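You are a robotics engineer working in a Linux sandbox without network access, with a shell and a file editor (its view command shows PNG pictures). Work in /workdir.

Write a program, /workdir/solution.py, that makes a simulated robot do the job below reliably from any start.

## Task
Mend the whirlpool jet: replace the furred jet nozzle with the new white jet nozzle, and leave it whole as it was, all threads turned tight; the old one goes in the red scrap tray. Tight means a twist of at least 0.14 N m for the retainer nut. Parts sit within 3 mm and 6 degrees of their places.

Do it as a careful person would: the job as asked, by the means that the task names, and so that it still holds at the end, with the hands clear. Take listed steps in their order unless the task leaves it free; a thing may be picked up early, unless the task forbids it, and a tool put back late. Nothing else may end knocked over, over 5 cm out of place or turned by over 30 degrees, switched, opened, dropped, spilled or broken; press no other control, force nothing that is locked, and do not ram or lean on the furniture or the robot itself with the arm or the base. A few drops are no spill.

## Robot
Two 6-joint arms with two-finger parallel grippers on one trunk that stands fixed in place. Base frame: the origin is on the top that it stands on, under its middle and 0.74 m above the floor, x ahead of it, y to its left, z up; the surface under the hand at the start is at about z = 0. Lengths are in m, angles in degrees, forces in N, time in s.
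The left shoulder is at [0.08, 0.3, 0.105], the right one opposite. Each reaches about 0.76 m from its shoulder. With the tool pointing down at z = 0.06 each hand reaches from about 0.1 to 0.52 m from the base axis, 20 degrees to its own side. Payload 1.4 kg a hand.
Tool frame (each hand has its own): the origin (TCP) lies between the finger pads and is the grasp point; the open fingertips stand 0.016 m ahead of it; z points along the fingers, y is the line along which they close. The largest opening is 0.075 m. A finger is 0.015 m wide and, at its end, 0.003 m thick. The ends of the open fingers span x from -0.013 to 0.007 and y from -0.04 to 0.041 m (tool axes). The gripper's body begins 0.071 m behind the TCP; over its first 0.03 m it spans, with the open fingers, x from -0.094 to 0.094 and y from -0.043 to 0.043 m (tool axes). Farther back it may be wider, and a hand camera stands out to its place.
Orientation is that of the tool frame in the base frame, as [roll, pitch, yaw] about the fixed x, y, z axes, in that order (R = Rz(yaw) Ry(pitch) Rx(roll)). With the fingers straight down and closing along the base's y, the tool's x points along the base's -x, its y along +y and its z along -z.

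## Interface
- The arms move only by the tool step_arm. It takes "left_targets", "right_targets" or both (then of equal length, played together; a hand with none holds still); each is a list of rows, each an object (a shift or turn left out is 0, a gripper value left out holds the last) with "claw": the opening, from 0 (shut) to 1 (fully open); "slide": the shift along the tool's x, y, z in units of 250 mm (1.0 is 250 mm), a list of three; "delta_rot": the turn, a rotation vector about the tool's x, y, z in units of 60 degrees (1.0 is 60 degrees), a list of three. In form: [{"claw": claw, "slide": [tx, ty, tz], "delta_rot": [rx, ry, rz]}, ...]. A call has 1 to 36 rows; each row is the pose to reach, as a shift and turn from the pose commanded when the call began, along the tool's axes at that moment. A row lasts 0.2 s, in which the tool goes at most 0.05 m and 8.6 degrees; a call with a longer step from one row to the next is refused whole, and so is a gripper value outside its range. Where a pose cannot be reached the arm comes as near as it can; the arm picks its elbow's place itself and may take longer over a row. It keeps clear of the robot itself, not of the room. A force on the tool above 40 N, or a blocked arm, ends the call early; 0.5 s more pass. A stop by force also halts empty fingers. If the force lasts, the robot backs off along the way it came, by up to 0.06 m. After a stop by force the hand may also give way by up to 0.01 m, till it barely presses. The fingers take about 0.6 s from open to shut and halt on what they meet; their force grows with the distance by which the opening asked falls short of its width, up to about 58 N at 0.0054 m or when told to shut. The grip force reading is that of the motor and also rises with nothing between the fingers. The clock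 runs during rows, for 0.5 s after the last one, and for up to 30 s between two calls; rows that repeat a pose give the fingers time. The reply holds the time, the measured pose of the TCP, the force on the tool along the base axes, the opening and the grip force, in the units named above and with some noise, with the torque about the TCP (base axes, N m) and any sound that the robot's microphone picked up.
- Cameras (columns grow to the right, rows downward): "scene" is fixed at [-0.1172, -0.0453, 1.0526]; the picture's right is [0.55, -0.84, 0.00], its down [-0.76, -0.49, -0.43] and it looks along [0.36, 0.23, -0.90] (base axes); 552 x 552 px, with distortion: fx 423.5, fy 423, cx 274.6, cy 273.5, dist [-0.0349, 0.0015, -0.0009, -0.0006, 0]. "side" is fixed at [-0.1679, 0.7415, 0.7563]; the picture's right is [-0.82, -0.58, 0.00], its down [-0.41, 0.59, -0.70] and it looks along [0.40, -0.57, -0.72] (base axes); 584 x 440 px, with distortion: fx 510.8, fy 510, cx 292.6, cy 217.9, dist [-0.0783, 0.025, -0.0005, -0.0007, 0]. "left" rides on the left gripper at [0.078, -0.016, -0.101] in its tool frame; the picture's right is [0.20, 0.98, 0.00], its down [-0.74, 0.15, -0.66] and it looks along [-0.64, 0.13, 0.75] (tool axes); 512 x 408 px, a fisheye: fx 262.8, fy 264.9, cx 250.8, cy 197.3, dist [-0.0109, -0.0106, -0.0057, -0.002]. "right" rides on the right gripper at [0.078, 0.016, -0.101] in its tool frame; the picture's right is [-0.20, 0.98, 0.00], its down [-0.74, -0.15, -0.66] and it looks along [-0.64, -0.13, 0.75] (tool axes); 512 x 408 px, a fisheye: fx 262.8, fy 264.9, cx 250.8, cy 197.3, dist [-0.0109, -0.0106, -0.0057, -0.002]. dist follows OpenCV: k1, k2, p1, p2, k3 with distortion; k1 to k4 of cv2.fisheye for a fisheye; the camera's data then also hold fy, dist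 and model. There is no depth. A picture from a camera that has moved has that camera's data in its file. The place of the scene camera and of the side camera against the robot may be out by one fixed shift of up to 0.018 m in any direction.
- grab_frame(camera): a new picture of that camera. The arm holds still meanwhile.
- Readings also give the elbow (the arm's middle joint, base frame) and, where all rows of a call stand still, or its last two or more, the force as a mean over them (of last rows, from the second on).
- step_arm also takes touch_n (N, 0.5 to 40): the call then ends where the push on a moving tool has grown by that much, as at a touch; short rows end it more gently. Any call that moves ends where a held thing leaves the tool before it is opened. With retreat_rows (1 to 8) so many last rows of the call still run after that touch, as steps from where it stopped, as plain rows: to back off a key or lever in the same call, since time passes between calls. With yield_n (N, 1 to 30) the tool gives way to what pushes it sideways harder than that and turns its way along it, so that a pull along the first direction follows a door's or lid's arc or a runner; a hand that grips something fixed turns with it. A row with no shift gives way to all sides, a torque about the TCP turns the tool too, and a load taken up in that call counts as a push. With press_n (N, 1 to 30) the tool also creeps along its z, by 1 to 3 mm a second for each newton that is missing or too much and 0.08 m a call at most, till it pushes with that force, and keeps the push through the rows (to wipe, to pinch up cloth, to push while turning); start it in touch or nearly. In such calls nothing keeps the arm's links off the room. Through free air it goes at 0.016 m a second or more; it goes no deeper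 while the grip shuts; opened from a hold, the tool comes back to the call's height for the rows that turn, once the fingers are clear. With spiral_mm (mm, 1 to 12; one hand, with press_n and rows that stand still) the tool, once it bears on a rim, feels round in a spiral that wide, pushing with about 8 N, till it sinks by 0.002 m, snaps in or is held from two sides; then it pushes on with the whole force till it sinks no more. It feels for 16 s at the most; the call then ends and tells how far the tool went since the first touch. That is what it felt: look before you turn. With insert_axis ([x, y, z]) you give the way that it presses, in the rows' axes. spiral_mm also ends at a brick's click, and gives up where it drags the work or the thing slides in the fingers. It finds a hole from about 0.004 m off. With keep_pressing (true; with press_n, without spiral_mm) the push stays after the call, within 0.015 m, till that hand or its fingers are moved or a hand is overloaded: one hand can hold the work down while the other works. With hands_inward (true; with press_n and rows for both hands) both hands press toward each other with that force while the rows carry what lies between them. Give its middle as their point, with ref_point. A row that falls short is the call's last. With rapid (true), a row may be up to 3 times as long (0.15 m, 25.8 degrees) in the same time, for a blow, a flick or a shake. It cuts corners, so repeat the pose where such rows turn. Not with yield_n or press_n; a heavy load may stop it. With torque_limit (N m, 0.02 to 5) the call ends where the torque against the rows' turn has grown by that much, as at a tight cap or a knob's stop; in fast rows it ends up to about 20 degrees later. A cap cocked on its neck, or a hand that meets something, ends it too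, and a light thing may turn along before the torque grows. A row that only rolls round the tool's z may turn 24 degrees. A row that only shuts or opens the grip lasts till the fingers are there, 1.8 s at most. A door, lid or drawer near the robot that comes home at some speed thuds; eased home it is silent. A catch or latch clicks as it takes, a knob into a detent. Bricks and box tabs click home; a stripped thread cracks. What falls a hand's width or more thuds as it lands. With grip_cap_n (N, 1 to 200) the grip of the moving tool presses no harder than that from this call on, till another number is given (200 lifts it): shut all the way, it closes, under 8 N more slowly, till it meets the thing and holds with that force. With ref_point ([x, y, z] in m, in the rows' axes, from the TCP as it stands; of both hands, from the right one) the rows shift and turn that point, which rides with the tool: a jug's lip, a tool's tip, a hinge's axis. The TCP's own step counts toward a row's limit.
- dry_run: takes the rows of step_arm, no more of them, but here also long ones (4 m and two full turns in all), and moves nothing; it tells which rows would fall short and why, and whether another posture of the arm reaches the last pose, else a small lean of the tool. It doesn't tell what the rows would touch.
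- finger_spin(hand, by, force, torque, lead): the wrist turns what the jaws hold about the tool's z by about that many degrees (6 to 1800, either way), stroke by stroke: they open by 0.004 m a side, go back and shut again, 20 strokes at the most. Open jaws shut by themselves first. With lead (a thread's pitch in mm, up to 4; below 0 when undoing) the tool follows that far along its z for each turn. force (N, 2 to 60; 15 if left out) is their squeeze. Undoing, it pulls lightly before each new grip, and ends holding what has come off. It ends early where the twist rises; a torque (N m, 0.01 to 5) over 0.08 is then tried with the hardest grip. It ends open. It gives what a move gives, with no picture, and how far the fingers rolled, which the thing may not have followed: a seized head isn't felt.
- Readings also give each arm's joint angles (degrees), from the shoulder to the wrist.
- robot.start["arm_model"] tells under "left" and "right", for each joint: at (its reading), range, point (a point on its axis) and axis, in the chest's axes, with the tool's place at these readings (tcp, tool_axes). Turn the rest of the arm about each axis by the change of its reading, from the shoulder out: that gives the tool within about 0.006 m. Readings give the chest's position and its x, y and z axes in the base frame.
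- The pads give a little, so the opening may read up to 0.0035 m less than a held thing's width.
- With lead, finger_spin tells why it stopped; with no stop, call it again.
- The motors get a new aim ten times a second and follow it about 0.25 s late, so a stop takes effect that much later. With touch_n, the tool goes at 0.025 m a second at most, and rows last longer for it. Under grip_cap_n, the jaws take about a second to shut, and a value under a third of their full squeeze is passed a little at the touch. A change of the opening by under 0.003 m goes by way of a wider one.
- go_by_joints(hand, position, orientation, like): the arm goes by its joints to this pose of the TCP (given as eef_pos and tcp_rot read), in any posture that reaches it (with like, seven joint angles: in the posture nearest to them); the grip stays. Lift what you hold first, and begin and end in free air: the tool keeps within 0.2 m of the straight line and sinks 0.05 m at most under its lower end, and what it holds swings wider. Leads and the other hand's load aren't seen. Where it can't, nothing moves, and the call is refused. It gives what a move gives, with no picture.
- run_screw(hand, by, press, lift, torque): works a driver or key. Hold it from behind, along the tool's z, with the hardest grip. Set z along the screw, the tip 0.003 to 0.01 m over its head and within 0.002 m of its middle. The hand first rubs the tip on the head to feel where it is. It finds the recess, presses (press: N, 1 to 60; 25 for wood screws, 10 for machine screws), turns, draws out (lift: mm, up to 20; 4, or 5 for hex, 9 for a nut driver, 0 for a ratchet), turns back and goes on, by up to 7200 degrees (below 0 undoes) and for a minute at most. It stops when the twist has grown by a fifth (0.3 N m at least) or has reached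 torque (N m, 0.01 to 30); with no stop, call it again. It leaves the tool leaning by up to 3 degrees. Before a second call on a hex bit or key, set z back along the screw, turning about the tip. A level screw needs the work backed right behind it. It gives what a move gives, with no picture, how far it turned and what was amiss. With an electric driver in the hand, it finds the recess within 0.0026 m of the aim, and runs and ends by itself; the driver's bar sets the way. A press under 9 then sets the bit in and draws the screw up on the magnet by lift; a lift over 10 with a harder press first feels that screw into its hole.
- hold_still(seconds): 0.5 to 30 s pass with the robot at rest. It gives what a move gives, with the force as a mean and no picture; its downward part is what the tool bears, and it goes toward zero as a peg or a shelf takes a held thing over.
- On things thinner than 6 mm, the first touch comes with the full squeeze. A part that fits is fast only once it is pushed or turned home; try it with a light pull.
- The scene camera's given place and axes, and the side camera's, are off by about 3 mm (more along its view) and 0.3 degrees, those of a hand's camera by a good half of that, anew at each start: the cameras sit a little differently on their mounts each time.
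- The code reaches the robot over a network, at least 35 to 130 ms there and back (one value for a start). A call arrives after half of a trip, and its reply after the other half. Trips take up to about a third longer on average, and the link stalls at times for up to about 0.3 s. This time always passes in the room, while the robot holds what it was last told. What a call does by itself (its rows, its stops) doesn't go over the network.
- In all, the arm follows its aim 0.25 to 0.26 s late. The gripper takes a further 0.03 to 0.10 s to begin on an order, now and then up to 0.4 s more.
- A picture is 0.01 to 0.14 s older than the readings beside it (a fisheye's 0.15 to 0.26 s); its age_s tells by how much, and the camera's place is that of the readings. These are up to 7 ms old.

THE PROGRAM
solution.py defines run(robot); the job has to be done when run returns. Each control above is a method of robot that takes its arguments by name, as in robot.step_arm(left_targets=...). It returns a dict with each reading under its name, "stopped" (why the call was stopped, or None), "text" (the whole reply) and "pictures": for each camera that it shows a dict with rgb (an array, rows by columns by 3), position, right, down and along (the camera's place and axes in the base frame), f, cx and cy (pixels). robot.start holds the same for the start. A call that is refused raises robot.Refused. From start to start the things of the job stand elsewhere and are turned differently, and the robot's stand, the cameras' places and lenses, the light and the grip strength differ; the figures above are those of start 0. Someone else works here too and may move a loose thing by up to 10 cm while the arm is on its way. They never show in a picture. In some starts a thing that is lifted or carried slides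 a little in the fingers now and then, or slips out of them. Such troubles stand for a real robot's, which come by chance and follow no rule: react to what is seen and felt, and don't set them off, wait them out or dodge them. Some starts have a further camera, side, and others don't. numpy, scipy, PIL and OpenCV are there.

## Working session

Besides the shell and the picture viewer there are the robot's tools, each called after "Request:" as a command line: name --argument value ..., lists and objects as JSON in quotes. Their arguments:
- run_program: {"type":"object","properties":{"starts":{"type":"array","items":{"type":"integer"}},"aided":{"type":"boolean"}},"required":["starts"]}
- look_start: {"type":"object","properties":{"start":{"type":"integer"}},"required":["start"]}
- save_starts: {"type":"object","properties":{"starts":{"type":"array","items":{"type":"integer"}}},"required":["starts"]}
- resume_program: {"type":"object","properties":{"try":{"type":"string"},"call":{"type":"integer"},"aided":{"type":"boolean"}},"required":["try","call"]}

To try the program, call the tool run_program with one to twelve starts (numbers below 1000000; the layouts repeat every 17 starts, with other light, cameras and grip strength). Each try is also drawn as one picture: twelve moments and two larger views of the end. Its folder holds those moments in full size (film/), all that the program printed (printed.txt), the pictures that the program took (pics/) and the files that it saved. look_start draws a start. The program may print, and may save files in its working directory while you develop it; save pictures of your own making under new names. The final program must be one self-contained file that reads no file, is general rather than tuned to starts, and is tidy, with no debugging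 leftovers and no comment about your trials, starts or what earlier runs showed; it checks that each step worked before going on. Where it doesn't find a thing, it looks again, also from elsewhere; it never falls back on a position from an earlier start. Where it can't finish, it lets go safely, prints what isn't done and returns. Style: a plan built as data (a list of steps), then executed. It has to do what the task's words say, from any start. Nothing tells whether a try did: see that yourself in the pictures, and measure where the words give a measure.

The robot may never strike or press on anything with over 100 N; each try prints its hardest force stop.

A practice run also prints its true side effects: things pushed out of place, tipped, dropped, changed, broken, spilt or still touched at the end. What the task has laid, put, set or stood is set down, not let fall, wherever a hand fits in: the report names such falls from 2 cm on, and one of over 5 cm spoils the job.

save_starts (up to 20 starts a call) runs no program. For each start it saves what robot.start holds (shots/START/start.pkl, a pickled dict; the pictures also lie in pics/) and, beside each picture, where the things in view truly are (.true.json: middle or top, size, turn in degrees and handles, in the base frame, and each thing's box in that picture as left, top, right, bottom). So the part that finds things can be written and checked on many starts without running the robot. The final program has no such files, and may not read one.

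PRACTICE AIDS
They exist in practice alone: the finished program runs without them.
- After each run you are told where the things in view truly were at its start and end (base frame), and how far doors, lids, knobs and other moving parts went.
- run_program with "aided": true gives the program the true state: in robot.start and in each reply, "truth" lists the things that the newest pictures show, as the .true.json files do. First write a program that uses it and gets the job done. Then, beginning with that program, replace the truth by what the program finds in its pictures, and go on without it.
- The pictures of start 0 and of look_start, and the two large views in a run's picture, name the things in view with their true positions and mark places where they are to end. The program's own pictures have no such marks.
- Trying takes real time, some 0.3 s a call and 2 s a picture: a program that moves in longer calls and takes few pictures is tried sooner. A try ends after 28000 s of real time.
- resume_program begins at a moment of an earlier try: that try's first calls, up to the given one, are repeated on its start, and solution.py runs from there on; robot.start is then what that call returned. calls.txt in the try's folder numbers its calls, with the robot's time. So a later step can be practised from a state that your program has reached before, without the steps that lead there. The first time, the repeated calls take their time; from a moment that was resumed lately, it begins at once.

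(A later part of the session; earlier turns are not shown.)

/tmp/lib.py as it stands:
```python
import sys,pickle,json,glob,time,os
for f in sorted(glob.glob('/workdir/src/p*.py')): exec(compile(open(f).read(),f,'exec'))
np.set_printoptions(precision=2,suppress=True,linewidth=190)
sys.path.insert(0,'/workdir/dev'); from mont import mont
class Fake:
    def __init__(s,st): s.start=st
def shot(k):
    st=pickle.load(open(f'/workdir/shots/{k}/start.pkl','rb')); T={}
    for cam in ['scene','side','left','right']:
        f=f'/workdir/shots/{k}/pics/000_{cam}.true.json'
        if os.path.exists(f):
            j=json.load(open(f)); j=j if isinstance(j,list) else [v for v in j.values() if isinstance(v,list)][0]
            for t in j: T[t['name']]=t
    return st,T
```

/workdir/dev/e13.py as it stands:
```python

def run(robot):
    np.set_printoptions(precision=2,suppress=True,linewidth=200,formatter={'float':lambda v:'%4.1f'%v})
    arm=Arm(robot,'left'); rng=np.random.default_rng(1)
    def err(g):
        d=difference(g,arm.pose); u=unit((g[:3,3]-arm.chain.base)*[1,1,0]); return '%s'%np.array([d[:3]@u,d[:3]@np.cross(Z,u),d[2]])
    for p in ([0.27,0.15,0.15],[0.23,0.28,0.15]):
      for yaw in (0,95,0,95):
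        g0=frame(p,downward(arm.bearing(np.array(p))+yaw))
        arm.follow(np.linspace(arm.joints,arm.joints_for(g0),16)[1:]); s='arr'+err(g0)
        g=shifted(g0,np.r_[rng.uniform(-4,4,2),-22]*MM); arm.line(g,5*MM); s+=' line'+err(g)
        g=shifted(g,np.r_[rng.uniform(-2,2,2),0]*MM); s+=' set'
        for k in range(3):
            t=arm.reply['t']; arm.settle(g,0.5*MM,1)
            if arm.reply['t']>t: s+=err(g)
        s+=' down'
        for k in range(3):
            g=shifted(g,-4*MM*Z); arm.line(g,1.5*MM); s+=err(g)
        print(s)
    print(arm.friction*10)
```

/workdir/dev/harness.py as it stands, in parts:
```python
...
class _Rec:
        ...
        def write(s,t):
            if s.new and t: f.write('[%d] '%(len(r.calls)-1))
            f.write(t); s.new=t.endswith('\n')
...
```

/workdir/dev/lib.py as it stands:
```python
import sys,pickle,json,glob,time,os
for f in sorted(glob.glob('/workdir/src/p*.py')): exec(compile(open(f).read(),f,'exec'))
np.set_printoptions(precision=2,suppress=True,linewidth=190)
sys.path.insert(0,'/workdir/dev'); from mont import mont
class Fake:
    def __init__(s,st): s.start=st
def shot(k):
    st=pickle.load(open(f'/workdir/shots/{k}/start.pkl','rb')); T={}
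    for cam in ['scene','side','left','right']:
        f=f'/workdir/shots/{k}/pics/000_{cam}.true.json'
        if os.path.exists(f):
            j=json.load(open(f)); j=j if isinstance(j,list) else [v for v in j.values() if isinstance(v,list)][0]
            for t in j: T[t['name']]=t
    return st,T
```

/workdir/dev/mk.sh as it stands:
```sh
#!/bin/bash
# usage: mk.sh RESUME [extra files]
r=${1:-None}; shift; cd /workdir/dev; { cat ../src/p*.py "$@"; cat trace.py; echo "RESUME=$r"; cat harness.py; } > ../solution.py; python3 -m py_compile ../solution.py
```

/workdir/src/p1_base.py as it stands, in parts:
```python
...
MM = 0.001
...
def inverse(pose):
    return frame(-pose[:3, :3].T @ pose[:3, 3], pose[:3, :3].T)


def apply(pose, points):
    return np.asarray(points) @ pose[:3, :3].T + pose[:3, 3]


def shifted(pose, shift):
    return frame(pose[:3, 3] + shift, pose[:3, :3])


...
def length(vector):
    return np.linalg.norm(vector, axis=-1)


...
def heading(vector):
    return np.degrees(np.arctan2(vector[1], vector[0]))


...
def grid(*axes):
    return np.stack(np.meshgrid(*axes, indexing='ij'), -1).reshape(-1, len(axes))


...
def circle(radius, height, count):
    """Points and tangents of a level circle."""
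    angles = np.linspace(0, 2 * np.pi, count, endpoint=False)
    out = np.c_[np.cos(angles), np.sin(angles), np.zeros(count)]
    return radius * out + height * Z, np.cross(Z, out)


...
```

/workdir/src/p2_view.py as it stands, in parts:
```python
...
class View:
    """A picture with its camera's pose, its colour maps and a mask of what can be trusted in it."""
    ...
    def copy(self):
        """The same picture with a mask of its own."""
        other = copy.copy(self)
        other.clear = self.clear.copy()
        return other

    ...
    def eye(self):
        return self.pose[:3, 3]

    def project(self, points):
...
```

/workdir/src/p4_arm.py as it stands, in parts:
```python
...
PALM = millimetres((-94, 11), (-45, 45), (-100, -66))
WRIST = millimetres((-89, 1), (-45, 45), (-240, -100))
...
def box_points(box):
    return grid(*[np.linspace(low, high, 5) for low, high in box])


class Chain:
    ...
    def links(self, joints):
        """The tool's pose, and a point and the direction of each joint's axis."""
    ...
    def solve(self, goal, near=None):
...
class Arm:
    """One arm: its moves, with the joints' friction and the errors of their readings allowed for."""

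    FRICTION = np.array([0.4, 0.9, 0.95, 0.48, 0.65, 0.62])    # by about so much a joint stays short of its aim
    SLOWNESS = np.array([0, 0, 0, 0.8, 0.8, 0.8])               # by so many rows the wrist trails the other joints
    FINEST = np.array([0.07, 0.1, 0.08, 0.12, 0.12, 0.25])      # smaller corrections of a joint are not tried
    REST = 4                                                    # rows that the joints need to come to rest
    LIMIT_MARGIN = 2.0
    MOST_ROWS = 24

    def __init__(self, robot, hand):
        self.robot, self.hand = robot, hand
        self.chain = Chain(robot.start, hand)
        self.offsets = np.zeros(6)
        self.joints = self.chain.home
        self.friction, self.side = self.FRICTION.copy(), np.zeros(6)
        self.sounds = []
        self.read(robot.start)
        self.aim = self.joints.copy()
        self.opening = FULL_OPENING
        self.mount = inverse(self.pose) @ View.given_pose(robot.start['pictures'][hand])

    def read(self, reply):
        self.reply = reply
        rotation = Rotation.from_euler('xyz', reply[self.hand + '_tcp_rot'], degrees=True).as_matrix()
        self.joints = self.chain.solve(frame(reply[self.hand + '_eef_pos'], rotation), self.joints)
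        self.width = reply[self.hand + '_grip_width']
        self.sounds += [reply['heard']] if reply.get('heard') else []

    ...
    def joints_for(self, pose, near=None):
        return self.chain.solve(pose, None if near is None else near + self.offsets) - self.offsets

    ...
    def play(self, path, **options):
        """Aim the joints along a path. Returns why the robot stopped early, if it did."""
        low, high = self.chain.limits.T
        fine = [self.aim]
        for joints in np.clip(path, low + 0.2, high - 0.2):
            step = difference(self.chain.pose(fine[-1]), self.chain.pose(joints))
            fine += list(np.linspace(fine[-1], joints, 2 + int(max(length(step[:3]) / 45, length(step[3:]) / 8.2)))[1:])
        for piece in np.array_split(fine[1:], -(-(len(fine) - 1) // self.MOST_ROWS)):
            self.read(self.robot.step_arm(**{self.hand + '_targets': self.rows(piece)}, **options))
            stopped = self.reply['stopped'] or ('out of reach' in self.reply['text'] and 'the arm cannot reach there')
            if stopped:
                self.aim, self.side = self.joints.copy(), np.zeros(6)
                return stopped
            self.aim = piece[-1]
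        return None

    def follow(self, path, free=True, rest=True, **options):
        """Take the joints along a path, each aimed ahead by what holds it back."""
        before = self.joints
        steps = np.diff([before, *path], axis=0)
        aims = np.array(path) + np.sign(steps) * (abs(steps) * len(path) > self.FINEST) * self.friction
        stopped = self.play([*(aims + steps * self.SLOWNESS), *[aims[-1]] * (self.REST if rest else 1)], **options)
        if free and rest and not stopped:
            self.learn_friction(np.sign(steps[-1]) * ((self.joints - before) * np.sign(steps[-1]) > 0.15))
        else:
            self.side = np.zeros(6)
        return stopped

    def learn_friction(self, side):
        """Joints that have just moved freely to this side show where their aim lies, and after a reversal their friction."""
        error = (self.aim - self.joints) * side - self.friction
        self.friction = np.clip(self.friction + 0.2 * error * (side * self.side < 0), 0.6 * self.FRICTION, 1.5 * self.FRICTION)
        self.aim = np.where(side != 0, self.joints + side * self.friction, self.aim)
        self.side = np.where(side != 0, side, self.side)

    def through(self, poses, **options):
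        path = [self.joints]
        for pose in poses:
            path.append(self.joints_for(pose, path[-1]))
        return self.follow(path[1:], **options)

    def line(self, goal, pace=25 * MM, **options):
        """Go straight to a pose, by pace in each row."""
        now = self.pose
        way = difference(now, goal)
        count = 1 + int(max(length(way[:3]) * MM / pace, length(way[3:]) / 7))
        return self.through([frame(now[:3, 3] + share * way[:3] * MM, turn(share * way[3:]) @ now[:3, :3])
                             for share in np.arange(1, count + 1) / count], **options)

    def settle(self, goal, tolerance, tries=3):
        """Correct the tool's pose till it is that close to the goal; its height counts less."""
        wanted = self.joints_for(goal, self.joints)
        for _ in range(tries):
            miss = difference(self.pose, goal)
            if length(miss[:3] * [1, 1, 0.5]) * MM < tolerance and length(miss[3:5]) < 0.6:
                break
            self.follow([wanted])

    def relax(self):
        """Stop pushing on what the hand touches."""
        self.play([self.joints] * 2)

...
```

```bash
cd /workdir; python3 - <<'E'
A='src/p4_arm.py'; s=open(A).read()
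a=s.index('    FRICTION = np.array'); b=s.index('    SLOWNESS')
s=s[:a]+'''    FRICTION = np.array([0.18, 0.8, 0.88, 0.38, 0.6, 0.6])     # by about so much a joint stays short of its aim
'''+s[b:]
s=s.replace("np.array([0.07, 0.1, 0.08, 0.12, 0.12, 0.25]) ","np.array([0.09, 0.15, 0.08, 0.3, 0.35, 0.6])   ")
s=s.replace("        self.friction, self.side = self.FRICTION.copy(), np.zeros(6)\n","        self.friction, self.sag = self.FRICTION.copy(), np.zeros(6)\n")
s=s.replace("self.aim, self.side = self.joints.copy(), np.zeros(6)","self.aim = self.joints.copy()")
a=s.index('    def follow(self'); b=s.index('    def line(self')
s=s[:a]+'''    def follow(self, path, free=True, rest=True, **options):
        """Take the joints along a path, each aimed ahead by what holds it back."""
        before = self.joints
        steps = np.diff([before, *path], axis=0)
        sides = np.sign(steps) * (abs(steps) * len(path) > self.FINEST)
        aims = path + sides * self.friction + self.sag
        stopped = self.play([*(aims + steps * self.SLOWNESS), *[aims[-1]] * (self.REST if rest else 1)], **options)
        if free and rest and not stopped:
            self.learn_friction(sides[-1], (self.joints - before) * sides[-1])
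        return stopped

    def learn_friction(self, sides, ways):
        """Joints that have moved freely show how far they stay short of their aims."""
        error = (self.aim - self.joints - sides * self.friction - self.sag) * (sides != 0)
        astray = (abs(error) > 0.7) & (ways > 0.2)
        self.aim = self.aim - error * astray
        error = np.clip(error, -0.4, 0.4) * (~astray & (ways < 3))
        self.sag = np.clip(self.sag + 0.25 * error, -0.8, 0.8)
        self.friction = np.clip(self.friction + 0.12 * error * sides, 0.5 * self.FRICTION, 1.6 * self.FRICTION)

    def through(self, poses, **options):
        """Take the tool through these poses. A wrist joint that would hardly move stays, and the others make up for it."""
        path = [self.joints]
        for pose in poses:
            path.append(self.joints_for(pose, path[-1]))
        drift = np.array(path[1:]) - self.joints
        idle = (abs(drift).max(0) < self.FINEST) & (np.arange(6) >= 3)
        levers = self.levers()
        drift[:, :3] += np.linalg.solve(levers[:, :3], levers[:, idle] @ drift[:, idle].T).T
        return self.follow(self.joints + drift * ~idle, **options)

    def levers(self):
        """How far the tool goes for one degree of each joint."""
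        pose, points, axes = self.chain.links(self.joints + self.offsets)
        return np.radians(np.cross(axes, pose[:3, 3] - points).T)

    def dip(self, depth):
        """Lower the tool a little by the shoulder alone, so that the friction of the other joints cannot lead it astray."""
        step = np.eye(6)[1] * -depth / self.levers()[2, 1]
        return self.follow(self.joints + np.outer(np.arange(1, 6) / 5, step), free=False)

'''+s[b:]
s=s.replace('''        wanted = self.joints_for(goal, self.joints)
        for _ in range(tries):''','''        for _ in range(tries):''').replace("            self.follow([wanted])","            self.through([goal])").replace("length(miss[3:5]) < 0.6","length(miss[3:5]) < 0.8")
s=s.replace("self.play([self.joints] * 2)","self.play([self.joints + self.sag] * 2)")
open(A,'w').write(s)
s=open('dev/e13.py').read()
s=s.replace("        s+=' down'\n        for k in range(3):","        arm.dip(6*MM); g=shifted(g,-6*MM*Z); s+=' dip'+err(g)+' down'\n        for k in range(2):").replace("arm.friction*10","arm.friction*10,arm.sag*10")
open('dev/e13.py','w').write(s)
E
dev/mk.sh None e13.py
```

```text
(no output)
```

Request:
resume_program --try "016_start10" --call 0 --aided true

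```text
refused: call: 1 to 56 in that try
```

```bash
cd /workdir; grep -v "mv t" runs/017*/log.txt | cut -c1-260
```

```text
grep: runs/017*/log.txt: No such file or directory
```

Request:
run_program --starts '[10]' --aided true

```text
start 10: the program ran to its end; ended at 146 s after 62 calls; force stops 0; side effects: none; picture: runs/017_start10/film.png
truly, at the start (base frame, m): white jet nozzle middle [0.193, 0.018, 0.018], turned -137.0 degrees; retainer nut middle [0.28, 0.137, 0.074], turned -90.0 degrees; chrome trim ring middle [0.28, 0.137, 0.073], turned -90.0 degrees; furred jet nozzle middle [0.28, 0.137, 0.083], turned -90.0 degrees; jet scrap top [0.241, 0.311, 0.004], turned -95.0 degrees; white mosaic tile middle [0.358, -0.238, 0.006], turned -87.0 degrees; green mosaic tile middle [0.438, -0.238, 0.006], turned -88.0 degrees; green mosaic tile middle [0.278, -0.238, 0.006], turned -95.0 degrees; red scrap tray middle [0.241, 0.311, 0.013], turned -95.0 degrees; blue mosaic tile middle [0.358, -0.153, 0.006], turned -86.0 degrees; blue mosaic tile middle [0.438, -0.153, 0.006], turned -92.0 degrees; drain leaflet middle [0.594, -0.393, 0.133], turned -90.0 degrees; white mosaic tile middle [0.278, -0.153, 0.006], turned -93.0 degrees; jet leaflet middle [0.557, 0.129, 0.133], turned -99.0 degrees; drain cover middle [0.41, -0.483, 0.004], turned -90.0 degrees; spacer block middle [0.195, -0.253, 0.007], turned 0.0 degrees
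truly, at the end (base frame, m): white jet nozzle middle [0.193, 0.018, 0.018], turned -137.0 degrees; retainer nut middle [0.28, 0.137, 0.074], turned -90.0 degrees; chrome trim ring middle [0.28, 0.137, 0.073], turned -90.0 degrees; furred jet nozzle middle [0.28, 0.137, 0.083], turned -90.0 degrees; jet scrap top [0.241, 0.311, 0.004], turned -95.0 degrees; red scrap tray middle [0.241, 0.311, 0.013], turned -95.0 degrees; white mosaic tile middle [0.358, -0.238, 0.006], turned -87.0 degrees; green mosaic tile middle [0.438, -0.238, 0.006], turned -88.0 degrees; green mosaic tile middle [0.278, -0.238, 0.006], turned -95.0 degrees; blue mosaic tile middle [0.358, -0.153, 0.006], turned -86.0 degrees; blue mosaic tile middle [0.438, -0.153, 0.006], turned -92.0 degrees; drain leaflet middle [0.594, -0.393, 0.133], turned -90.0 degrees; white mosaic tile middle [0.278, -0.153, 0.006], turned -93.0 degrees; drain cover middle [0.41, -0.483, 0.004], turned -90.0 degrees; spacer block middle [0.195, -0.253, 0.007], turned 0.0 degrees; spacer block middle [0.195, -0.353, 0.007], turned 0.0 degrees
```

```bash
cd /workdir; grep -v "mv t" runs/017*/log.txt | cut -c1-260
```

```text
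[8] arr[ 0.2  0.4 -1.3] line[-0.3 -0.6 -1.9] set[-1.3 -1.1 -1.1][ 0.6  0.1  0.3][ 0.0 -0.5 -0.4] dip[-0.1 -0.8  0.8] down[ 0.2  0.5 -0.6][-0.7 -0.2 -1.0]
[16] arr[ 0.4  0.1  0.4] line[-1.3 -0.2  0.6] set[-1.0  0.1 -1.7][-0.7 -0.2 -1.0][-0.7 -0.0 -1.0] dip[-0.5  0.1 -0.5] down[-0.1 -0.4 -0.2][ 0.7 -0.1  0.5]
[24] arr[ 0.5  1.4  0.4] line[ 0.5  0.2  0.9] set[-0.4  0.6 -0.9][ 0.7  0.0  0.0][-0.8  0.1 -0.8] dip[-0.6  0.5 -1.0] down[ 0.9 -0.2  0.2][-0.1 -0.0  0.1]
[30] arr[ 0.7  0.1  0.2] line[-0.5  0.3  0.7] set[ 0.3 -0.3 -0.4] dip[ 0.5  0.2 -0.3] down[-0.6 -0.2 -0.2][-0.1 -0.7  0.2]
[38] arr[-1.3  1.4  0.5] line[-0.4 -0.3  0.6] set[-1.0  0.7 -0.6][-0.5  0.8 -0.2][ 0.7 -0.3  0.7] dip[ 1.0 -0.0 -1.0] down[-0.1  0.0  0.7][ 0.2  0.5  0.2]
[46] arr[-0.2  0.7  0.5] line[-0.5  0.6 -0.7] set[-0.6 -0.0  1.4][-0.7  0.1 -1.4][-0.4 -0.5 -0.4] dip[-1.0 -0.2 -1.5] down[-0.3 -0.2  0.7][-0.3 -0.4 -0.1]
[54] arr[ 0.1  0.8 -0.0] line[-0.6 -0.6  0.3] set[ 0.9 -1.1  0.3][-1.3 -0.9 -0.6][-0.8 -0.7 -1.1] dip[-0.7 -1.4 -1.6] down[ 0.7 -0.4 -0.4][-0.2 -0.6 -0.3]
[62] arr[-0.6 -1.0  0.6] line[-2.3 -1.0  1.4] set[-0.7 -1.0  0.3][-1.3 -0.6  0.8][-0.7 -0.8 -0.4] dip[-0.7 -1.0 -0.7] down[ 0.2  0.5  0.5][ 0.2 -0.3 -0.2]
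[62] [ 2.5  5.3  9.4  4.4  6.3  6.0] [-2.8  2.6 -3.1 -1.3  0.4 -3.8]
```

```bash
cd /workdir; python3 - <<'E'
s=open('src/p4_arm.py').read(); a=s.index('    def dip('); b=s.index('    def line(self'); open('src/p4_arm.py','w').write(s[:a]+s[b:])
E
cat > /tmp/b.py <<'E'
exec(open('/workdir/dev/lib.py').read())
c=pickle.load(open('/workdir/runs/013_start0/calls.pkl','rb')); arm=Arm(Fake(c[0][2]),'left')
for i in (118,121,197):
    arm.read(c[i][2]); P,pts,ax=arm.chain.links(arm.joints); print(i,P[:3,3]*1000,heading(P[:3,0])); 
print(pts*1000); print(ax); print(apply(inverse(P),pts)*1000)
ims=[]
for k,cam in ((0,'scene'),(0,'side')):
    st,T=shot(k); v=View(st['pictures'][cam]); a=Arm(Fake(st),'left'); S=2.2
    m=cv2.resize(np.ascontiguousarray(st['pictures'][cam]['rgb'][...,::-1]),None,fx=S,fy=S,interpolation=cv2.INTER_CUBIC)
    def dot(p,col,r=2):
        for u in v.project(np.atleast_2d(p)): cv2.circle(m,tuple(((u+.5)*S).astype(int)),r,col,-1)
    dot(grid(np.arange(.2,.51,.05),np.arange(.4,.66,.05),[0.]),(255,0,0),3); dot(np.array([.3,.5,0]),(0,0,255),4)
    dot(a.chain.links(a.joints)[1],(0,255,0),4); dot(apply(a.pose,box_points(WRIST)),(0,255,255),1); dot(apply(a.pose,box_points(PALM)),(255,0,255),1)
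    ims.append(m[100:700,130:730] if cam=='scene' else m[50:900,0:850][::1,::1]); 
ims[1]=cv2.resize(ims[1],(600,600),interpolation=cv2.INTER_AREA)
cv2.imwrite('/workdir/v/a.png',cv2.hconcat(ims))
E
python3 /tmp/b.py
```

```text
118 [304.4 441.6  54.5] -152.0999999999773
121 [305.9 441.3  86.4] -152.2
197 [301.8 442.9 131.8] -152.30000000000007
[[ 60.   299.9   64.1 ]
 [ 77.41 309.74 105.  ]
 [124.21 336.45 363.45]
 [343.3  461.02 371.75]
 [377.29 480.46 297.59]
 [342.54 461.48 262.45]]
[[ 0.    0.   -1.  ]
 [-0.49  0.87  0.  ]
 [-0.49  0.87 -0.  ]
 [-0.49  0.87 -0.  ]
 [ 0.87  0.49 -0.  ]
 [ 0.01 -0.01  1.  ]]
[[ 280.2   -15.54   68.88]
 [ 260.43  -14.13   27.9 ]
 [ 207.93   -7.26 -230.75]
 [ -43.91    1.36 -240.2 ]
 [ -83.43    1.36 -166.24]
 [ -44.02    0.02 -130.91]]
```

View /workdir/v/a.png

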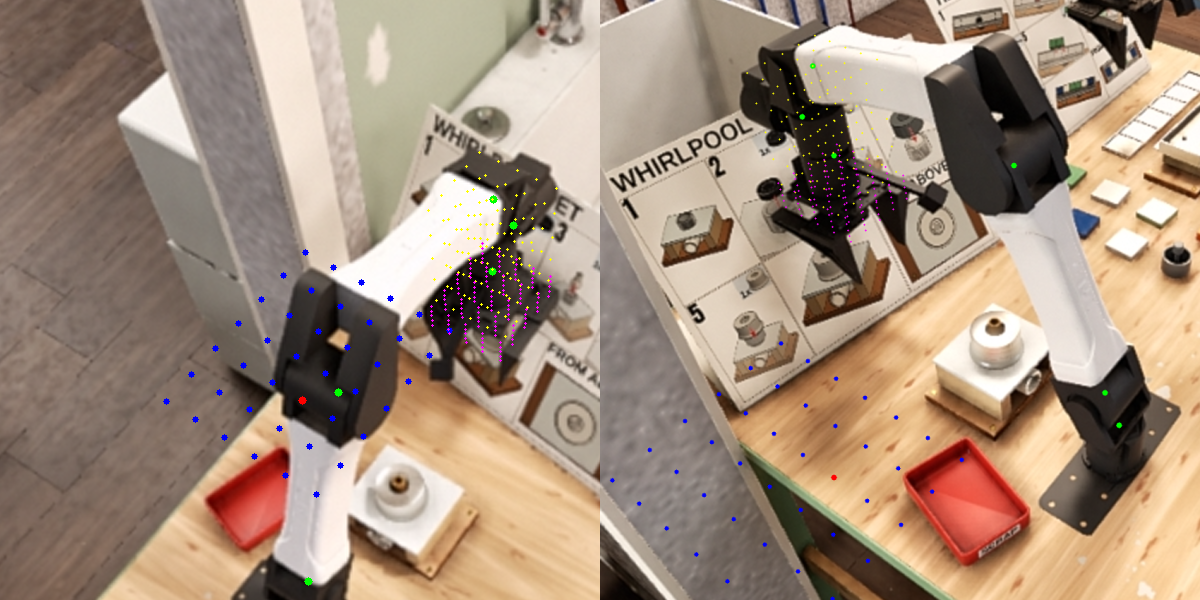

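```bash
cd /workdir; wc -l src/*.py; cat src/p1_base.py src/p2_view.py
```

```text
  124 src/p1_base.py
  174 src/p2_view.py
  224 src/p3_things.py
  254 src/p4_arm.py
  230 src/p5_job.py
  449 src/p6_steps.py
 1455 total
"""Mend the whirlpool jet: swap the furred nozzle for the white one and rebuild the jet.

Lengths are in metres and angles in degrees. A pose is a 4 x 4 matrix in the base frame.
"""
import copy
import re
from dataclasses import dataclass
from functools import cached_property

import cv2
import numpy as np
from scipy.ndimage import map_coordinates
from scipy.optimize import least_squares
from scipy.spatial.transform import Rotation

X, Y, Z = np.eye(3)
MM = 0.001


class Trouble(Exception):
    """A step did not work out."""


# ---------------------------------------------------------------- geometry

def turn(vector):
    return cv2.Rodrigues(np.radians(np.asarray(vector, float)))[0]


def turn_of(rotation):
    return Rotation.from_matrix(rotation[:3, :3]).as_rotvec(degrees=True)


def frame(origin=(0, 0, 0), rotation=np.eye(3)):
    pose = np.eye(4)
    pose[:3, :3], pose[:3, 3] = rotation, origin
    return pose


def inverse(pose):
    return frame(-pose[:3, :3].T @ pose[:3, 3], pose[:3, :3].T)


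def apply(pose, points):
    return np.asarray(points) @ pose[:3, :3].T + pose[:3, 3]


def shifted(pose, shift):
    return frame(pose[:3, 3] + shift, pose[:3, :3])


def difference(pose, other):
    """Shift (mm) and turn (degrees) that lead from one pose to the other."""
    return np.r_[(other[:3, 3] - pose[:3, 3]) / MM, turn_of(other[:3, :3] @ pose[:3, :3].T)]


def length(vector):
    return np.linalg.norm(vector, axis=-1)


def unit(vector):
    return vector / (length(vector)[..., None] + 1e-12)


def angle_between(a, b):
    return np.degrees(np.arccos(np.clip(unit(a) @ unit(b), -1, 1)))


def heading(vector):
    return np.degrees(np.arctan2(vector[1], vector[0]))


def wrapped(angle, period=360):
    return (angle + period / 2) % period - period / 2


def aligning(a, b):
    """The smallest rotation that takes direction a to direction b."""
    axis = np.cross(a, b)
    return turn(unit(axis if length(axis) > 1e-9 else np.cross(a, [0.6, 0.8, 0])) * angle_between(a, b))


def downward(yaw):
    """Tool orientation with the fingers straight down and the wrist toward the given heading."""
    return turn(yaw * Z) @ np.diag([-1.0, 1.0, -1.0])


def span(reach, step):
    count = int(round(reach / step))
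    return np.arange(-count, count + 1) * step


def grid(*axes):
    return np.stack(np.meshgrid(*axes, indexing='ij'), -1).reshape(-1, len(axes))


def patch(middle, reach, step):
    """Level places round a point."""
    offsets = grid(span(reach, step), span(reach, step), [0.0])
    return middle + offsets[length(offsets) <= reach + 1e-9]


def circle(radius, height, count):
    """Points and tangents of a level circle."""
    angles = np.linspace(0, 2 * np.pi, count, endpoint=False)
    out = np.c_[np.cos(angles), np.sin(angles), np.zeros(count)]
    return radius * out + height * Z, np.cross(Z, out)


def polyline(corners, step):
    """Points and tangents along straight edges, short of their corners."""
    pieces = []
    for a, b in zip(corners[:-1], corners[1:]):
        count = max(1, int(length(b - a) / step))
        pieces.append((a + np.outer((np.arange(count) + 0.5) / count, b - a), np.tile(unit(b - a), (count, 1))))
    return joined(pieces)


def joined(pieces):
    return tuple(np.vstack(column) for column in zip(*pieces))


def rectangle(half, height):
    return np.array([[sx * half[0], sy * half[1], height] for sx, sy in [(-1, -1), (1, -1), (1, 1), (-1, 1), (-1, -1)]])


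# ---------------------------------------------------------------- pictures

class View:
    """A picture with its camera's pose, its colour maps and a mask of what can be trusted in it."""

    DIRECTIONS = 12

    def __init__(self, picture, pose=None):
        self.lens = picture
        self.rgb = np.asarray(picture['rgb'], np.float32)
        self.pose = self.given_pose(picture) if pose is None else pose
        self.clear = np.zeros(self.rgb.shape[:2], np.uint8)
        self.clear[3:-3, 3:-3] = 1
        if picture.get('model') == 'fisheye':
            rows, columns = np.indices(self.clear.shape)
            self.clear[np.hypot(columns - picture['cx'], rows - picture['cy']) > 0.93 * picture['f']] = 0
        self.maps = {}

    @staticmethod
    def given_pose(picture):
        axes = np.array([picture['right'], picture['down'], picture['along']]).T
        return frame(picture['position'], Rotation.from_matrix(axes).as_matrix())

    def copy(self):
        """The same picture with a mask of its own."""
        other = copy.copy(self)
        other.clear = self.clear.copy()
        return other

    @property
    def eye(self):
        return self.pose[:3, 3]

    def project(self, points):
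        x, y, z = np.moveaxis(apply(inverse(self.pose), points), -1, 0)
        lens, k = self.lens, self.lens.get('dist', np.zeros(5))
        if lens.get('model') == 'fisheye':
            radius = np.hypot(x, y) + 1e-12
            angle = np.arctan2(radius, z)
            square = np.minimum(angle, 1.2) ** 2
            gain = angle * (1 + square * (k[0] + square * (k[1] + square * (k[2] + square * k[3])))) / radius
            u, v = x * gain, y * gain
        else:
            a, b = x / np.maximum(z, 1e-3), y / np.maximum(z, 1e-3)
            square = np.minimum(a * a + b * b, 1.5)
            gain = 1 + square * (k[0] + square * (k[1] + square * k[4]))
            u = a * gain + 2 * k[2] * a * b + k[3] * (square + 2 * a * a)
            v = b * gain + 2 * k[3] * a * b + k[2] * (square + 2 * b * b)
        return np.stack([lens['f'] * u + lens['cx'], lens.get('fy', lens['f']) * v + lens['cy']], -1)

    def cells(self, pixels):
        rows, columns = self.clear.shape
        return (np.clip(np.rint(pixels[..., 1]), 0, rows - 1).astype(int),
                np.clip(np.rint(pixels[..., 0]), 0, columns - 1).astype(int))

    def sees(self, points):
        return self.clear[self.cells(self.project(points))] > 0

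    def hide(self, points, margin=3):
        """Mask the convex outline of these points."""
        hull = cv2.convexHull(np.clip(self.project(points), -5000, 5000).astype(np.int32))
        cv2.fillPoly(self.clear, [hull], 0)
        cv2.polylines(self.clear, [hull], True, 0, 2 * margin + 1)

    def mean(self, image, points, least=0.0):
        """Mean of a map over the visible ones among the points; 0 where too few are visible."""
        cells = self.cells(self.project(points))
        seen = self.clear[cells]
        return (image[cells] * seen).sum(-1) / np.maximum(seen.sum(-1), 1) * (seen.mean(-1) >= least)

    @cached_property
    def smooth(self):
        return cv2.GaussianBlur(self.rgb, (0, 0), 0.8)

    @cached_property
    def warmth(self):
        """Red over blue, scaled so that bare wood is at 1 and colourless things are near 0."""
        red, green, blue = np.moveaxis(self.smooth, -1, 0)
        warmth = (red - blue) / (red + green + blue + 30)
        wood = (warmth > 0.11) & (warmth < 0.28) & (red > 140)
        return warmth / (np.median(warmth[wood]) if wood.sum() > 500 else 0.19)

    @cached_property
    def grey(self):
        return np.clip((0.8 - self.warmth) / 0.3, 0, 1)

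    @cached_property
    def pale(self):
        return self.grey * np.clip((self.smooth.mean(-1) - 65) / 35, 0, 1)

    @cached_property
    def red(self):
        red, green = self.smooth[..., 0], self.smooth[..., 1]
        return np.clip(((red - green) / (red + green + 20) - 0.33) / 0.08, 0, 1)

    @cached_property
    def brown(self):
        return np.clip((self.warmth - 1.25) / 0.25, 0, 1) * (1 - self.red)

    @cached_property
    def wood(self):
        return (1 - self.grey) * np.clip((1.9 - self.warmth) / 0.2, 0, 1) * (1 - self.red)

    def channels(self, kind):
        red, green, blue = np.moveaxis(self.smooth, -1, 0)
        return {'plate': [blue - 0.75 * red], 'any': [(red + green + blue) / 3, red - blue]}[kind]

    def edge_map(self, kind, slack):
        """For each direction, from 0 to 1: is there an edge within so many pixels?"""
        if (kind, slack) not in self.maps:
            slopes = [np.gradient(channel) for channel in self.channels(kind)]
            total = np.sqrt(sum(down ** 2 + right ** 2 for down, right in slopes))
            disc = cv2.getStructuringElement(cv2.MORPH_ELLIPSE, (2 * slack + 1,) * 2)
            layers = []
            for angle in np.arange(self.DIRECTIONS) * np.pi / self.DIRECTIONS:
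                across = np.sqrt(sum((right * np.cos(angle) + down * np.sin(angle)) ** 2 for down, right in slopes))
                layer = (across / (total + 1e-3)) ** 10 * total ** 2 / (total ** 2 + 36)
                layers.append(cv2.GaussianBlur(cv2.dilate(layer.astype(np.float32), disc), (0, 0), 0.6 * slack + 0.3))
            self.maps[kind, slack] = np.array(layers)
        return self.maps[kind, slack]

    def normals(self, points, tangents):
        pixels = self.project(points)
        along = unit(self.project(points + 1e-4 * tangents) - pixels)
        return pixels, np.stack([along[..., 1], -along[..., 0]], -1)

    def edge_scores(self, points, tangents, shifts, kind='any', slack=1):
        """How well an outline meets the picture's edges under each of the shifts."""
        normals = self.normals(points, tangents)[1]
        layers = np.rint(np.arctan2(normals[:, 1], normals[:, 0]) / np.pi * self.DIRECTIONS).astype(int) % self.DIRECTIONS
        cells = self.cells(self.project(points + shifts[:, None]))
        return np.where(self.clear[cells], self.edge_map(kind, slack)[(layers, *cells)], 0.3).mean(-1)

    def nearest_edges(self, points, tangents, reach, kind):
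        """For each outline point: the edge next to it, the direction across, and how distinct it is."""
        pixels, normals = self.normals(points, tangents)
        steps = span(reach + 0.5, 0.125)
        probes = pixels[:, None] + normals[:, None] * steps[:, None]
        slope = np.sqrt(sum(
            (8 * np.gradient(map_coordinates(channel, [probes[..., 1], probes[..., 0]], mode='nearest'), axis=1)) ** 2
            for channel in self.channels(kind)))
        peak = (slope >= np.roll(slope, 1, 1)) & (slope >= np.roll(slope, -1, 1)) & (abs(steps) <= reach)
        best = np.argmax(peak * slope * np.exp(-0.5 * (steps / reach) ** 2), axis=1)
        each = np.arange(len(points))
        strength = (peak * slope)[each, best]
        return probes[each, best], normals, strength ** 2 / (strength ** 2 + 16)

    def fit(self, outline, pose, spread, kind='any', reaches=(4, 3, 2, 1.5)):
        """Fit a body's pose to the edges of the picture.

        outline(eye) gives the body's visible edges in its own frame; spread tells how far the pose may be off
        along (mm) and about (degrees) the body's axes. Returns the pose and the share of its edges that were met.
        """
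        def moved(change):
            return pose @ frame(change[:3] * MM, turn(change[3:]))

        def misses(change):
            off = np.sum((self.project(apply(moved(change), points)) - found) * normals, 1)
            return np.r_[off * np.sqrt(weights / (1 + (off / (0.25 * reach)) ** 2)), 0.7 * change / spread]

        change = np.zeros(6)
        for reach in reaches:
            now = moved(change)
            points, tangents = outline(apply(inverse(now), self.eye))
            seen = self.sees(apply(now, points))
            if seen.sum() < max(8, 0.3 * len(seen)):
                return pose, 0.0
            points, tangents = points[seen], tangents[seen]
            found, normals, weights = self.nearest_edges(apply(now, points), tangents @ now[:3, :3].T, reach, kind)
            change = least_squares(misses, change, method='lm', xtol=1e-4, ftol=1e-4).x
        off = np.sum((self.project(apply(moved(change), points)) - found) * normals, 1)
        return moved(change), float(np.mean(weights * (abs(off) < 0.7)))
```

```bash
cd /workdir; cat src/p3_things.py
```

```text
# ---------------------------------------------------------------- the things of the job

@dataclass(frozen=True)
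class Part:
    """A round part. Its frame has the origin in the middle of its foot and z along its axis."""
    name: str
    walls: tuple        # (radius, from, to) of its cylinders
    rims: tuple         # (radius, height) of its sharp circular edges
    ball: tuple         # (radius, height) of its ball, if it has one
    face: tuple         # (radius, height) of a circle that shows its colour
    colour: str         # the colour map in which it stands out
    grasp: float        # height over its foot at which the pads hold it
    width: float        # across the place where it is held
    opening: float      # of the fingers on the way to it
    squeeze: float      # N
    seat: float         # height of its foot over the plate when it is in place

    @property
    def height(self):
        return max(top for _, _, top in self.walls)

    @property
    def radius(self):
        return max([wall[0] for wall in self.walls] + list(self.ball[:1]))

    def contains(self, points, margin=0.0):
        radius, z = length(points[..., :2]), points[..., 2]
        inside = np.zeros(z.shape, bool)
        for wall, low, high in self.walls:
            inside |= (radius < wall + margin) & (z > low - margin) & (z < high + margin)
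        if self.ball:
            inside |= (np.hypot(radius, z - self.ball[1]) < self.ball[0] + margin) & (z > -margin)
        return inside

    def outline(self, eye):
        """Points and tangents of the edges that show from the eye."""
        pieces = [circle(radius, height, int(radius / (0.45 * MM)) + 8) for radius, height in self.rims]
        for radius, low, high in self.walls:
            if length(eye[:2]) > 1.5 * radius:
                for side in (-1, 1):
                    edge = radius * turn((heading(eye) + side * np.degrees(np.arccos(radius / length(eye[:2])))) * Z) @ X
                    pieces.append(polyline(np.array([edge + low * Z, edge + high * Z]), 3 * MM))
        if self.ball:
            radius, middle = self.ball[0], self.ball[1] * Z
            ahead = radius ** 2 / length(eye - middle)
            points, tangents = circle(np.sqrt(radius ** 2 - ahead ** 2), ahead, 44)
            facing = frame(middle, aligning(Z, eye - middle))
            pieces.append((apply(facing, points), tangents @ facing[:3, :3].T))
        points, tangents = joined(pieces)
        rays = points[:, None] + unit(eye - points)[:, None] * np.arange(1, 45)[:, None] * 1.5 * MM
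        shown = ~self.contains(rays, -0.3 * MM).any(1) & (points[:, 2] > -1e-6)
        return points[shown], tangents[shown]

    @cached_property
    def hull(self):
        rings = [(radius, z) for radius, low, high in self.walls for z in (low, high)]
        if self.ball:
            radius, middle = self.ball
            rings += [(np.sqrt(radius ** 2 - (z - middle) ** 2), z) for z in np.linspace(0, middle + 0.8 * radius, 6)]
        return np.vstack([circle(radius, z, 24)[0] for radius, z in rings])


def millimetres(*rows):
    return tuple(tuple(value * MM for value in row) for row in rows)


def nozzle(name, colour):
    return Part(name, walls=millimetres((7.7, 19.5, 36)), rims=millimetres((7.7, 36), (4.5, 36)), ball=(13 * MM, 9 * MM),
                face=(8 * MM, 12 * MM), colour=colour, grasp=30 * MM, width=14 * MM, opening=32 * MM, squeeze=20,
                seat=9 * MM)


RING = Part('trim ring', walls=millimetres((28.3, 3.2, 34), (31.8, 0, 3.2)),
            rims=millimetres((28.3, 34), (12.1, 34), (31.8, 0)), ball=(), face=(20 * MM, 34 * MM), colour='grey',
            grasp=16 * MM, width=55.7 * MM, opening=75 * MM, squeeze=30, seat=0.0)
NUT = Part('retainer nut', walls=millimetres((24.25, 0, 20.4)), rims=millimetres((24.25, 20.4), (10.7, 20.4), (24.25, 0)),
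           ball=(), face=(17 * MM, 20 * MM), colour='grey', grasp=10.5 * MM, width=47.5 * MM, opening=68 * MM, squeeze=30,
           seat=8 * MM)
FURRED = nozzle('furred nozzle', 'brown')
WHITE = nozzle('white nozzle', 'pale')

PLATE_HALF, PLATE_TOP, PLATE_THICKNESS = np.array([50, 55.9]) * MM, 56 * MM, 3.5 * MM
BOARD_HALF, BOARD_TOP = np.array([51, 77]) * MM, 12 * MM
BOSS_RADIUS, BOSS_HEIGHT = 19.5 * MM, 19 * MM
TRAY_HALF, TRAY_RIM, TRAY_FLOOR = np.array([42.5, 60]) * MM, 26 * MM, 4 * MM


def plate_outline(eye):
    """The plate's border: of a side that faces the eye, the lower edge shows."""
    corners, pieces = rectangle(PLATE_HALF, 0), []
    for a, b in zip(corners[:-1], corners[1:]):
        facing = np.cross(b - a, Z) @ (eye - a) > 0
        pieces.append(polyline(np.array([a, b]) - facing * PLATE_THICKNESS * Z, 3.5 * MM))
    return joined(pieces)


@dataclass
class Block:
    """An upright prism on the table that the hand has to keep clear of."""
    pose: np.ndarray
    half: np.ndarray
    top: float
    rounding: float = 0.0

    @classmethod
    def round(cls, place, radius, top):
        return cls(frame(place), np.array([radius, radius]), top, radius)

    def distance(self, points):
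        beyond = abs(apply(inverse(self.pose), points)[..., :2]) - self.half + self.rounding
        aside = length(np.maximum(beyond, 0)) + np.minimum(beyond.max(-1), 0) - self.rounding
        over = points[..., 2] - self.top
        return np.hypot(np.maximum(aside, 0), np.maximum(over, 0)) + np.minimum(np.maximum(aside, over), 0)

    @property
    def hull(self):
        rim = circle(self.rounding, 0, 20)[0] if self.rounding else polyline(rectangle(self.half, 0), 5 * MM)[0]
        foot = apply(self.pose, rim) * [1, 1, 0]
        return np.vstack([foot, foot + self.top * Z])


class Table:
    """Where bare table has been seen, and where something unknown stands on it."""

    CELL = 4 * MM

    def __init__(self):
        xs, ys = np.arange(-0.1, 0.7, self.CELL), np.arange(-0.8, 0.8, self.CELL)
        self.points = grid(xs, ys, [0.0]).reshape(len(xs), len(ys), 3)
        self.seen = np.zeros((len(xs), len(ys)), bool)
        self.bare = self.seen.copy()
        self.to_unknown = np.ones(self.seen.shape)
        self.to_doubtful = np.zeros(self.seen.shape)

    def learn(self, view):
        """Take in a picture in which the robot and the known things are masked."""
        cells = view.cells(view.project(self.points))
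        steep = length((self.points - view.eye)[..., :2]) < 1.5 * view.eye[2]
        visible = (view.clear[cells] > 0) & steep
        self.seen |= visible
        self.bare |= visible & (view.wood[cells] > 0.5)
        unknown = self.without_specks(self.seen & ~self.bare)
        gaps = ~unknown & ~self.without_specks(~unknown, 7)
        self.to_unknown = self.distances(unknown | gaps)
        self.to_doubtful = self.distances(unknown | gaps | self.without_specks(~self.seen))

    @staticmethod
    def without_specks(mask, size=5):
        disc = cv2.getStructuringElement(cv2.MORPH_ELLIPSE, (size, size))
        return cv2.morphologyEx(mask.astype(np.uint8), cv2.MORPH_OPEN, disc) > 0

    def distances(self, mask):
        outside, inside = (cv2.distanceTransform(side.astype(np.uint8), cv2.DIST_L2, 5) for side in (~mask, mask))
        return np.minimum((outside - inside) * self.CELL, 1.0)

    def read(self, field, points):
        cells = (points[..., :2] - self.points[0, 0, :2]) / self.CELL
        return map_coordinates(field, np.moveaxis(cells, -1, 0), order=1, mode='nearest')

    def distance(self, points):
        """To what is unknown, which is taken to be the taller the wider it is."""
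        aside, over = self.read(self.to_unknown, points), points[..., 2] - 50 * MM
        return np.maximum(aside, np.minimum(over, (over + 3 * (aside + 20 * MM)) / 3.2))


# ---------------------------------------------------------------- finding things in pictures

def find_rectangle(view, image, half, height, places):
    """The level rectangle that the colour map fills best, and a score up to 1."""
    places = places * [1, 1, 0] + height * Z
    rough = (view.mean(image, places[:, None] + circle(0.85 * min(half), 0, 16)[0], 0.3)
             - view.mean(image, places[:, None] + circle(1.15 * length(half), 0, 16)[0]))
    places = places[np.argsort(-rough)[:300]]
    inner, outer = (polyline(rectangle(half + margin, 0), 12 * MM)[0] for margin in (-7 * MM, 7 * MM))
    yaws = np.arange(-90, 90, 5)
    scores = np.array([view.mean(image, places[:, None] + inner @ turn(yaw * Z).T, 0.5)
                       * view.mean(1 - image, places[:, None] + outer @ turn(yaw * Z).T, 0.5) for yaw in yaws])
    rows, columns = np.nonzero(scores >= scores.max() - 0.02)
    near = length(places[columns] - places[scores.max(0).argmax()]) < 20 * MM
    yaw = np.degrees(np.angle(np.exp(2j * np.radians(yaws[rows[near]])).mean())) / 2
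    pose = frame(places[columns[near]].mean(0), turn(yaw * Z))
    return pose, scores.max() * np.sqrt(view.sees(apply(pose, outer)).mean())


def fit_plate(view, guess):
    """The plate's pose near a good guess, and the share of its border that was met."""
    shifts = grid(span(8 * MM, MM), span(8 * MM, MM), span(6 * MM, 3 * MM))
    points, tangents = plate_outline(apply(inverse(guess), view.eye))
    scores = view.edge_scores(apply(guess, points), tangents @ guess[:3, :3].T, shifts, 'plate', 2)
    return view.fit(plate_outline, shifted(guess, shifts[scores.argmax()]), np.array([6, 6, 6, 3, 3, 3]), 'plate',
                    (7, 5, 3, 2, 1.5))


def find_plate(view, near):
    """The same from a poor guess; the plate is almost square, so both ways round are tried."""
    rough, _ = find_rectangle(view, view.pale, PLATE_HALF, PLATE_TOP, patch(near, 60 * MM, 3 * MM))
    fits = [fit_plate(view, rough @ frame(rotation=turn(yaw * Z))) for yaw in (0, 90)]
    return max((fit_plate(view, pose) for pose, _ in fits), key=lambda fit: fit[1])


def fit_part(view, part, guess, reach, spread):
    """The part's pose within reach (along its own axes) of a guess, and the share of its edges that were met."""
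    shifts = grid(*[span(extent, MM) for extent in reach]) @ guess[:3, :3].T
    points, tangents = part.outline(apply(inverse(guess), view.eye))
    scores = view.edge_scores(apply(guess, points), tangents @ guess[:3, :3].T, shifts)
    scores -= 0.02 * length(shifts) / length(np.array(reach))
    return view.fit(part.outline, shifted(guess, shifts[scores.argmax()]), np.array([*spread, 0.01]))


def part_scores(view, part, rotation, places, slack=1):
    """For each place of its foot, from 0 to 1: does the part stand there, turned like this?"""
    colour = view.mean(getattr(view, part.colour), places[:, None] + circle(*part.face, 10)[0] @ rotation.T, 0.5)
    scores = np.zeros(len(places))
    likely = np.flatnonzero(colour > 0.5)
    tiles = np.floor(places[likely, :2] / (0.2 * view.eye[2])) @ [1, 1000]
    for tile in np.unique(tiles):
        some = likely[tiles == tile]
        pose = frame(places[some].mean(0), rotation)
        points, tangents = part.outline(apply(inverse(pose), view.eye))
        scores[some] = view.edge_scores(points @ rotation.T, tangents @ rotation.T, places[some], slack=slack)
    return scores * colour
```

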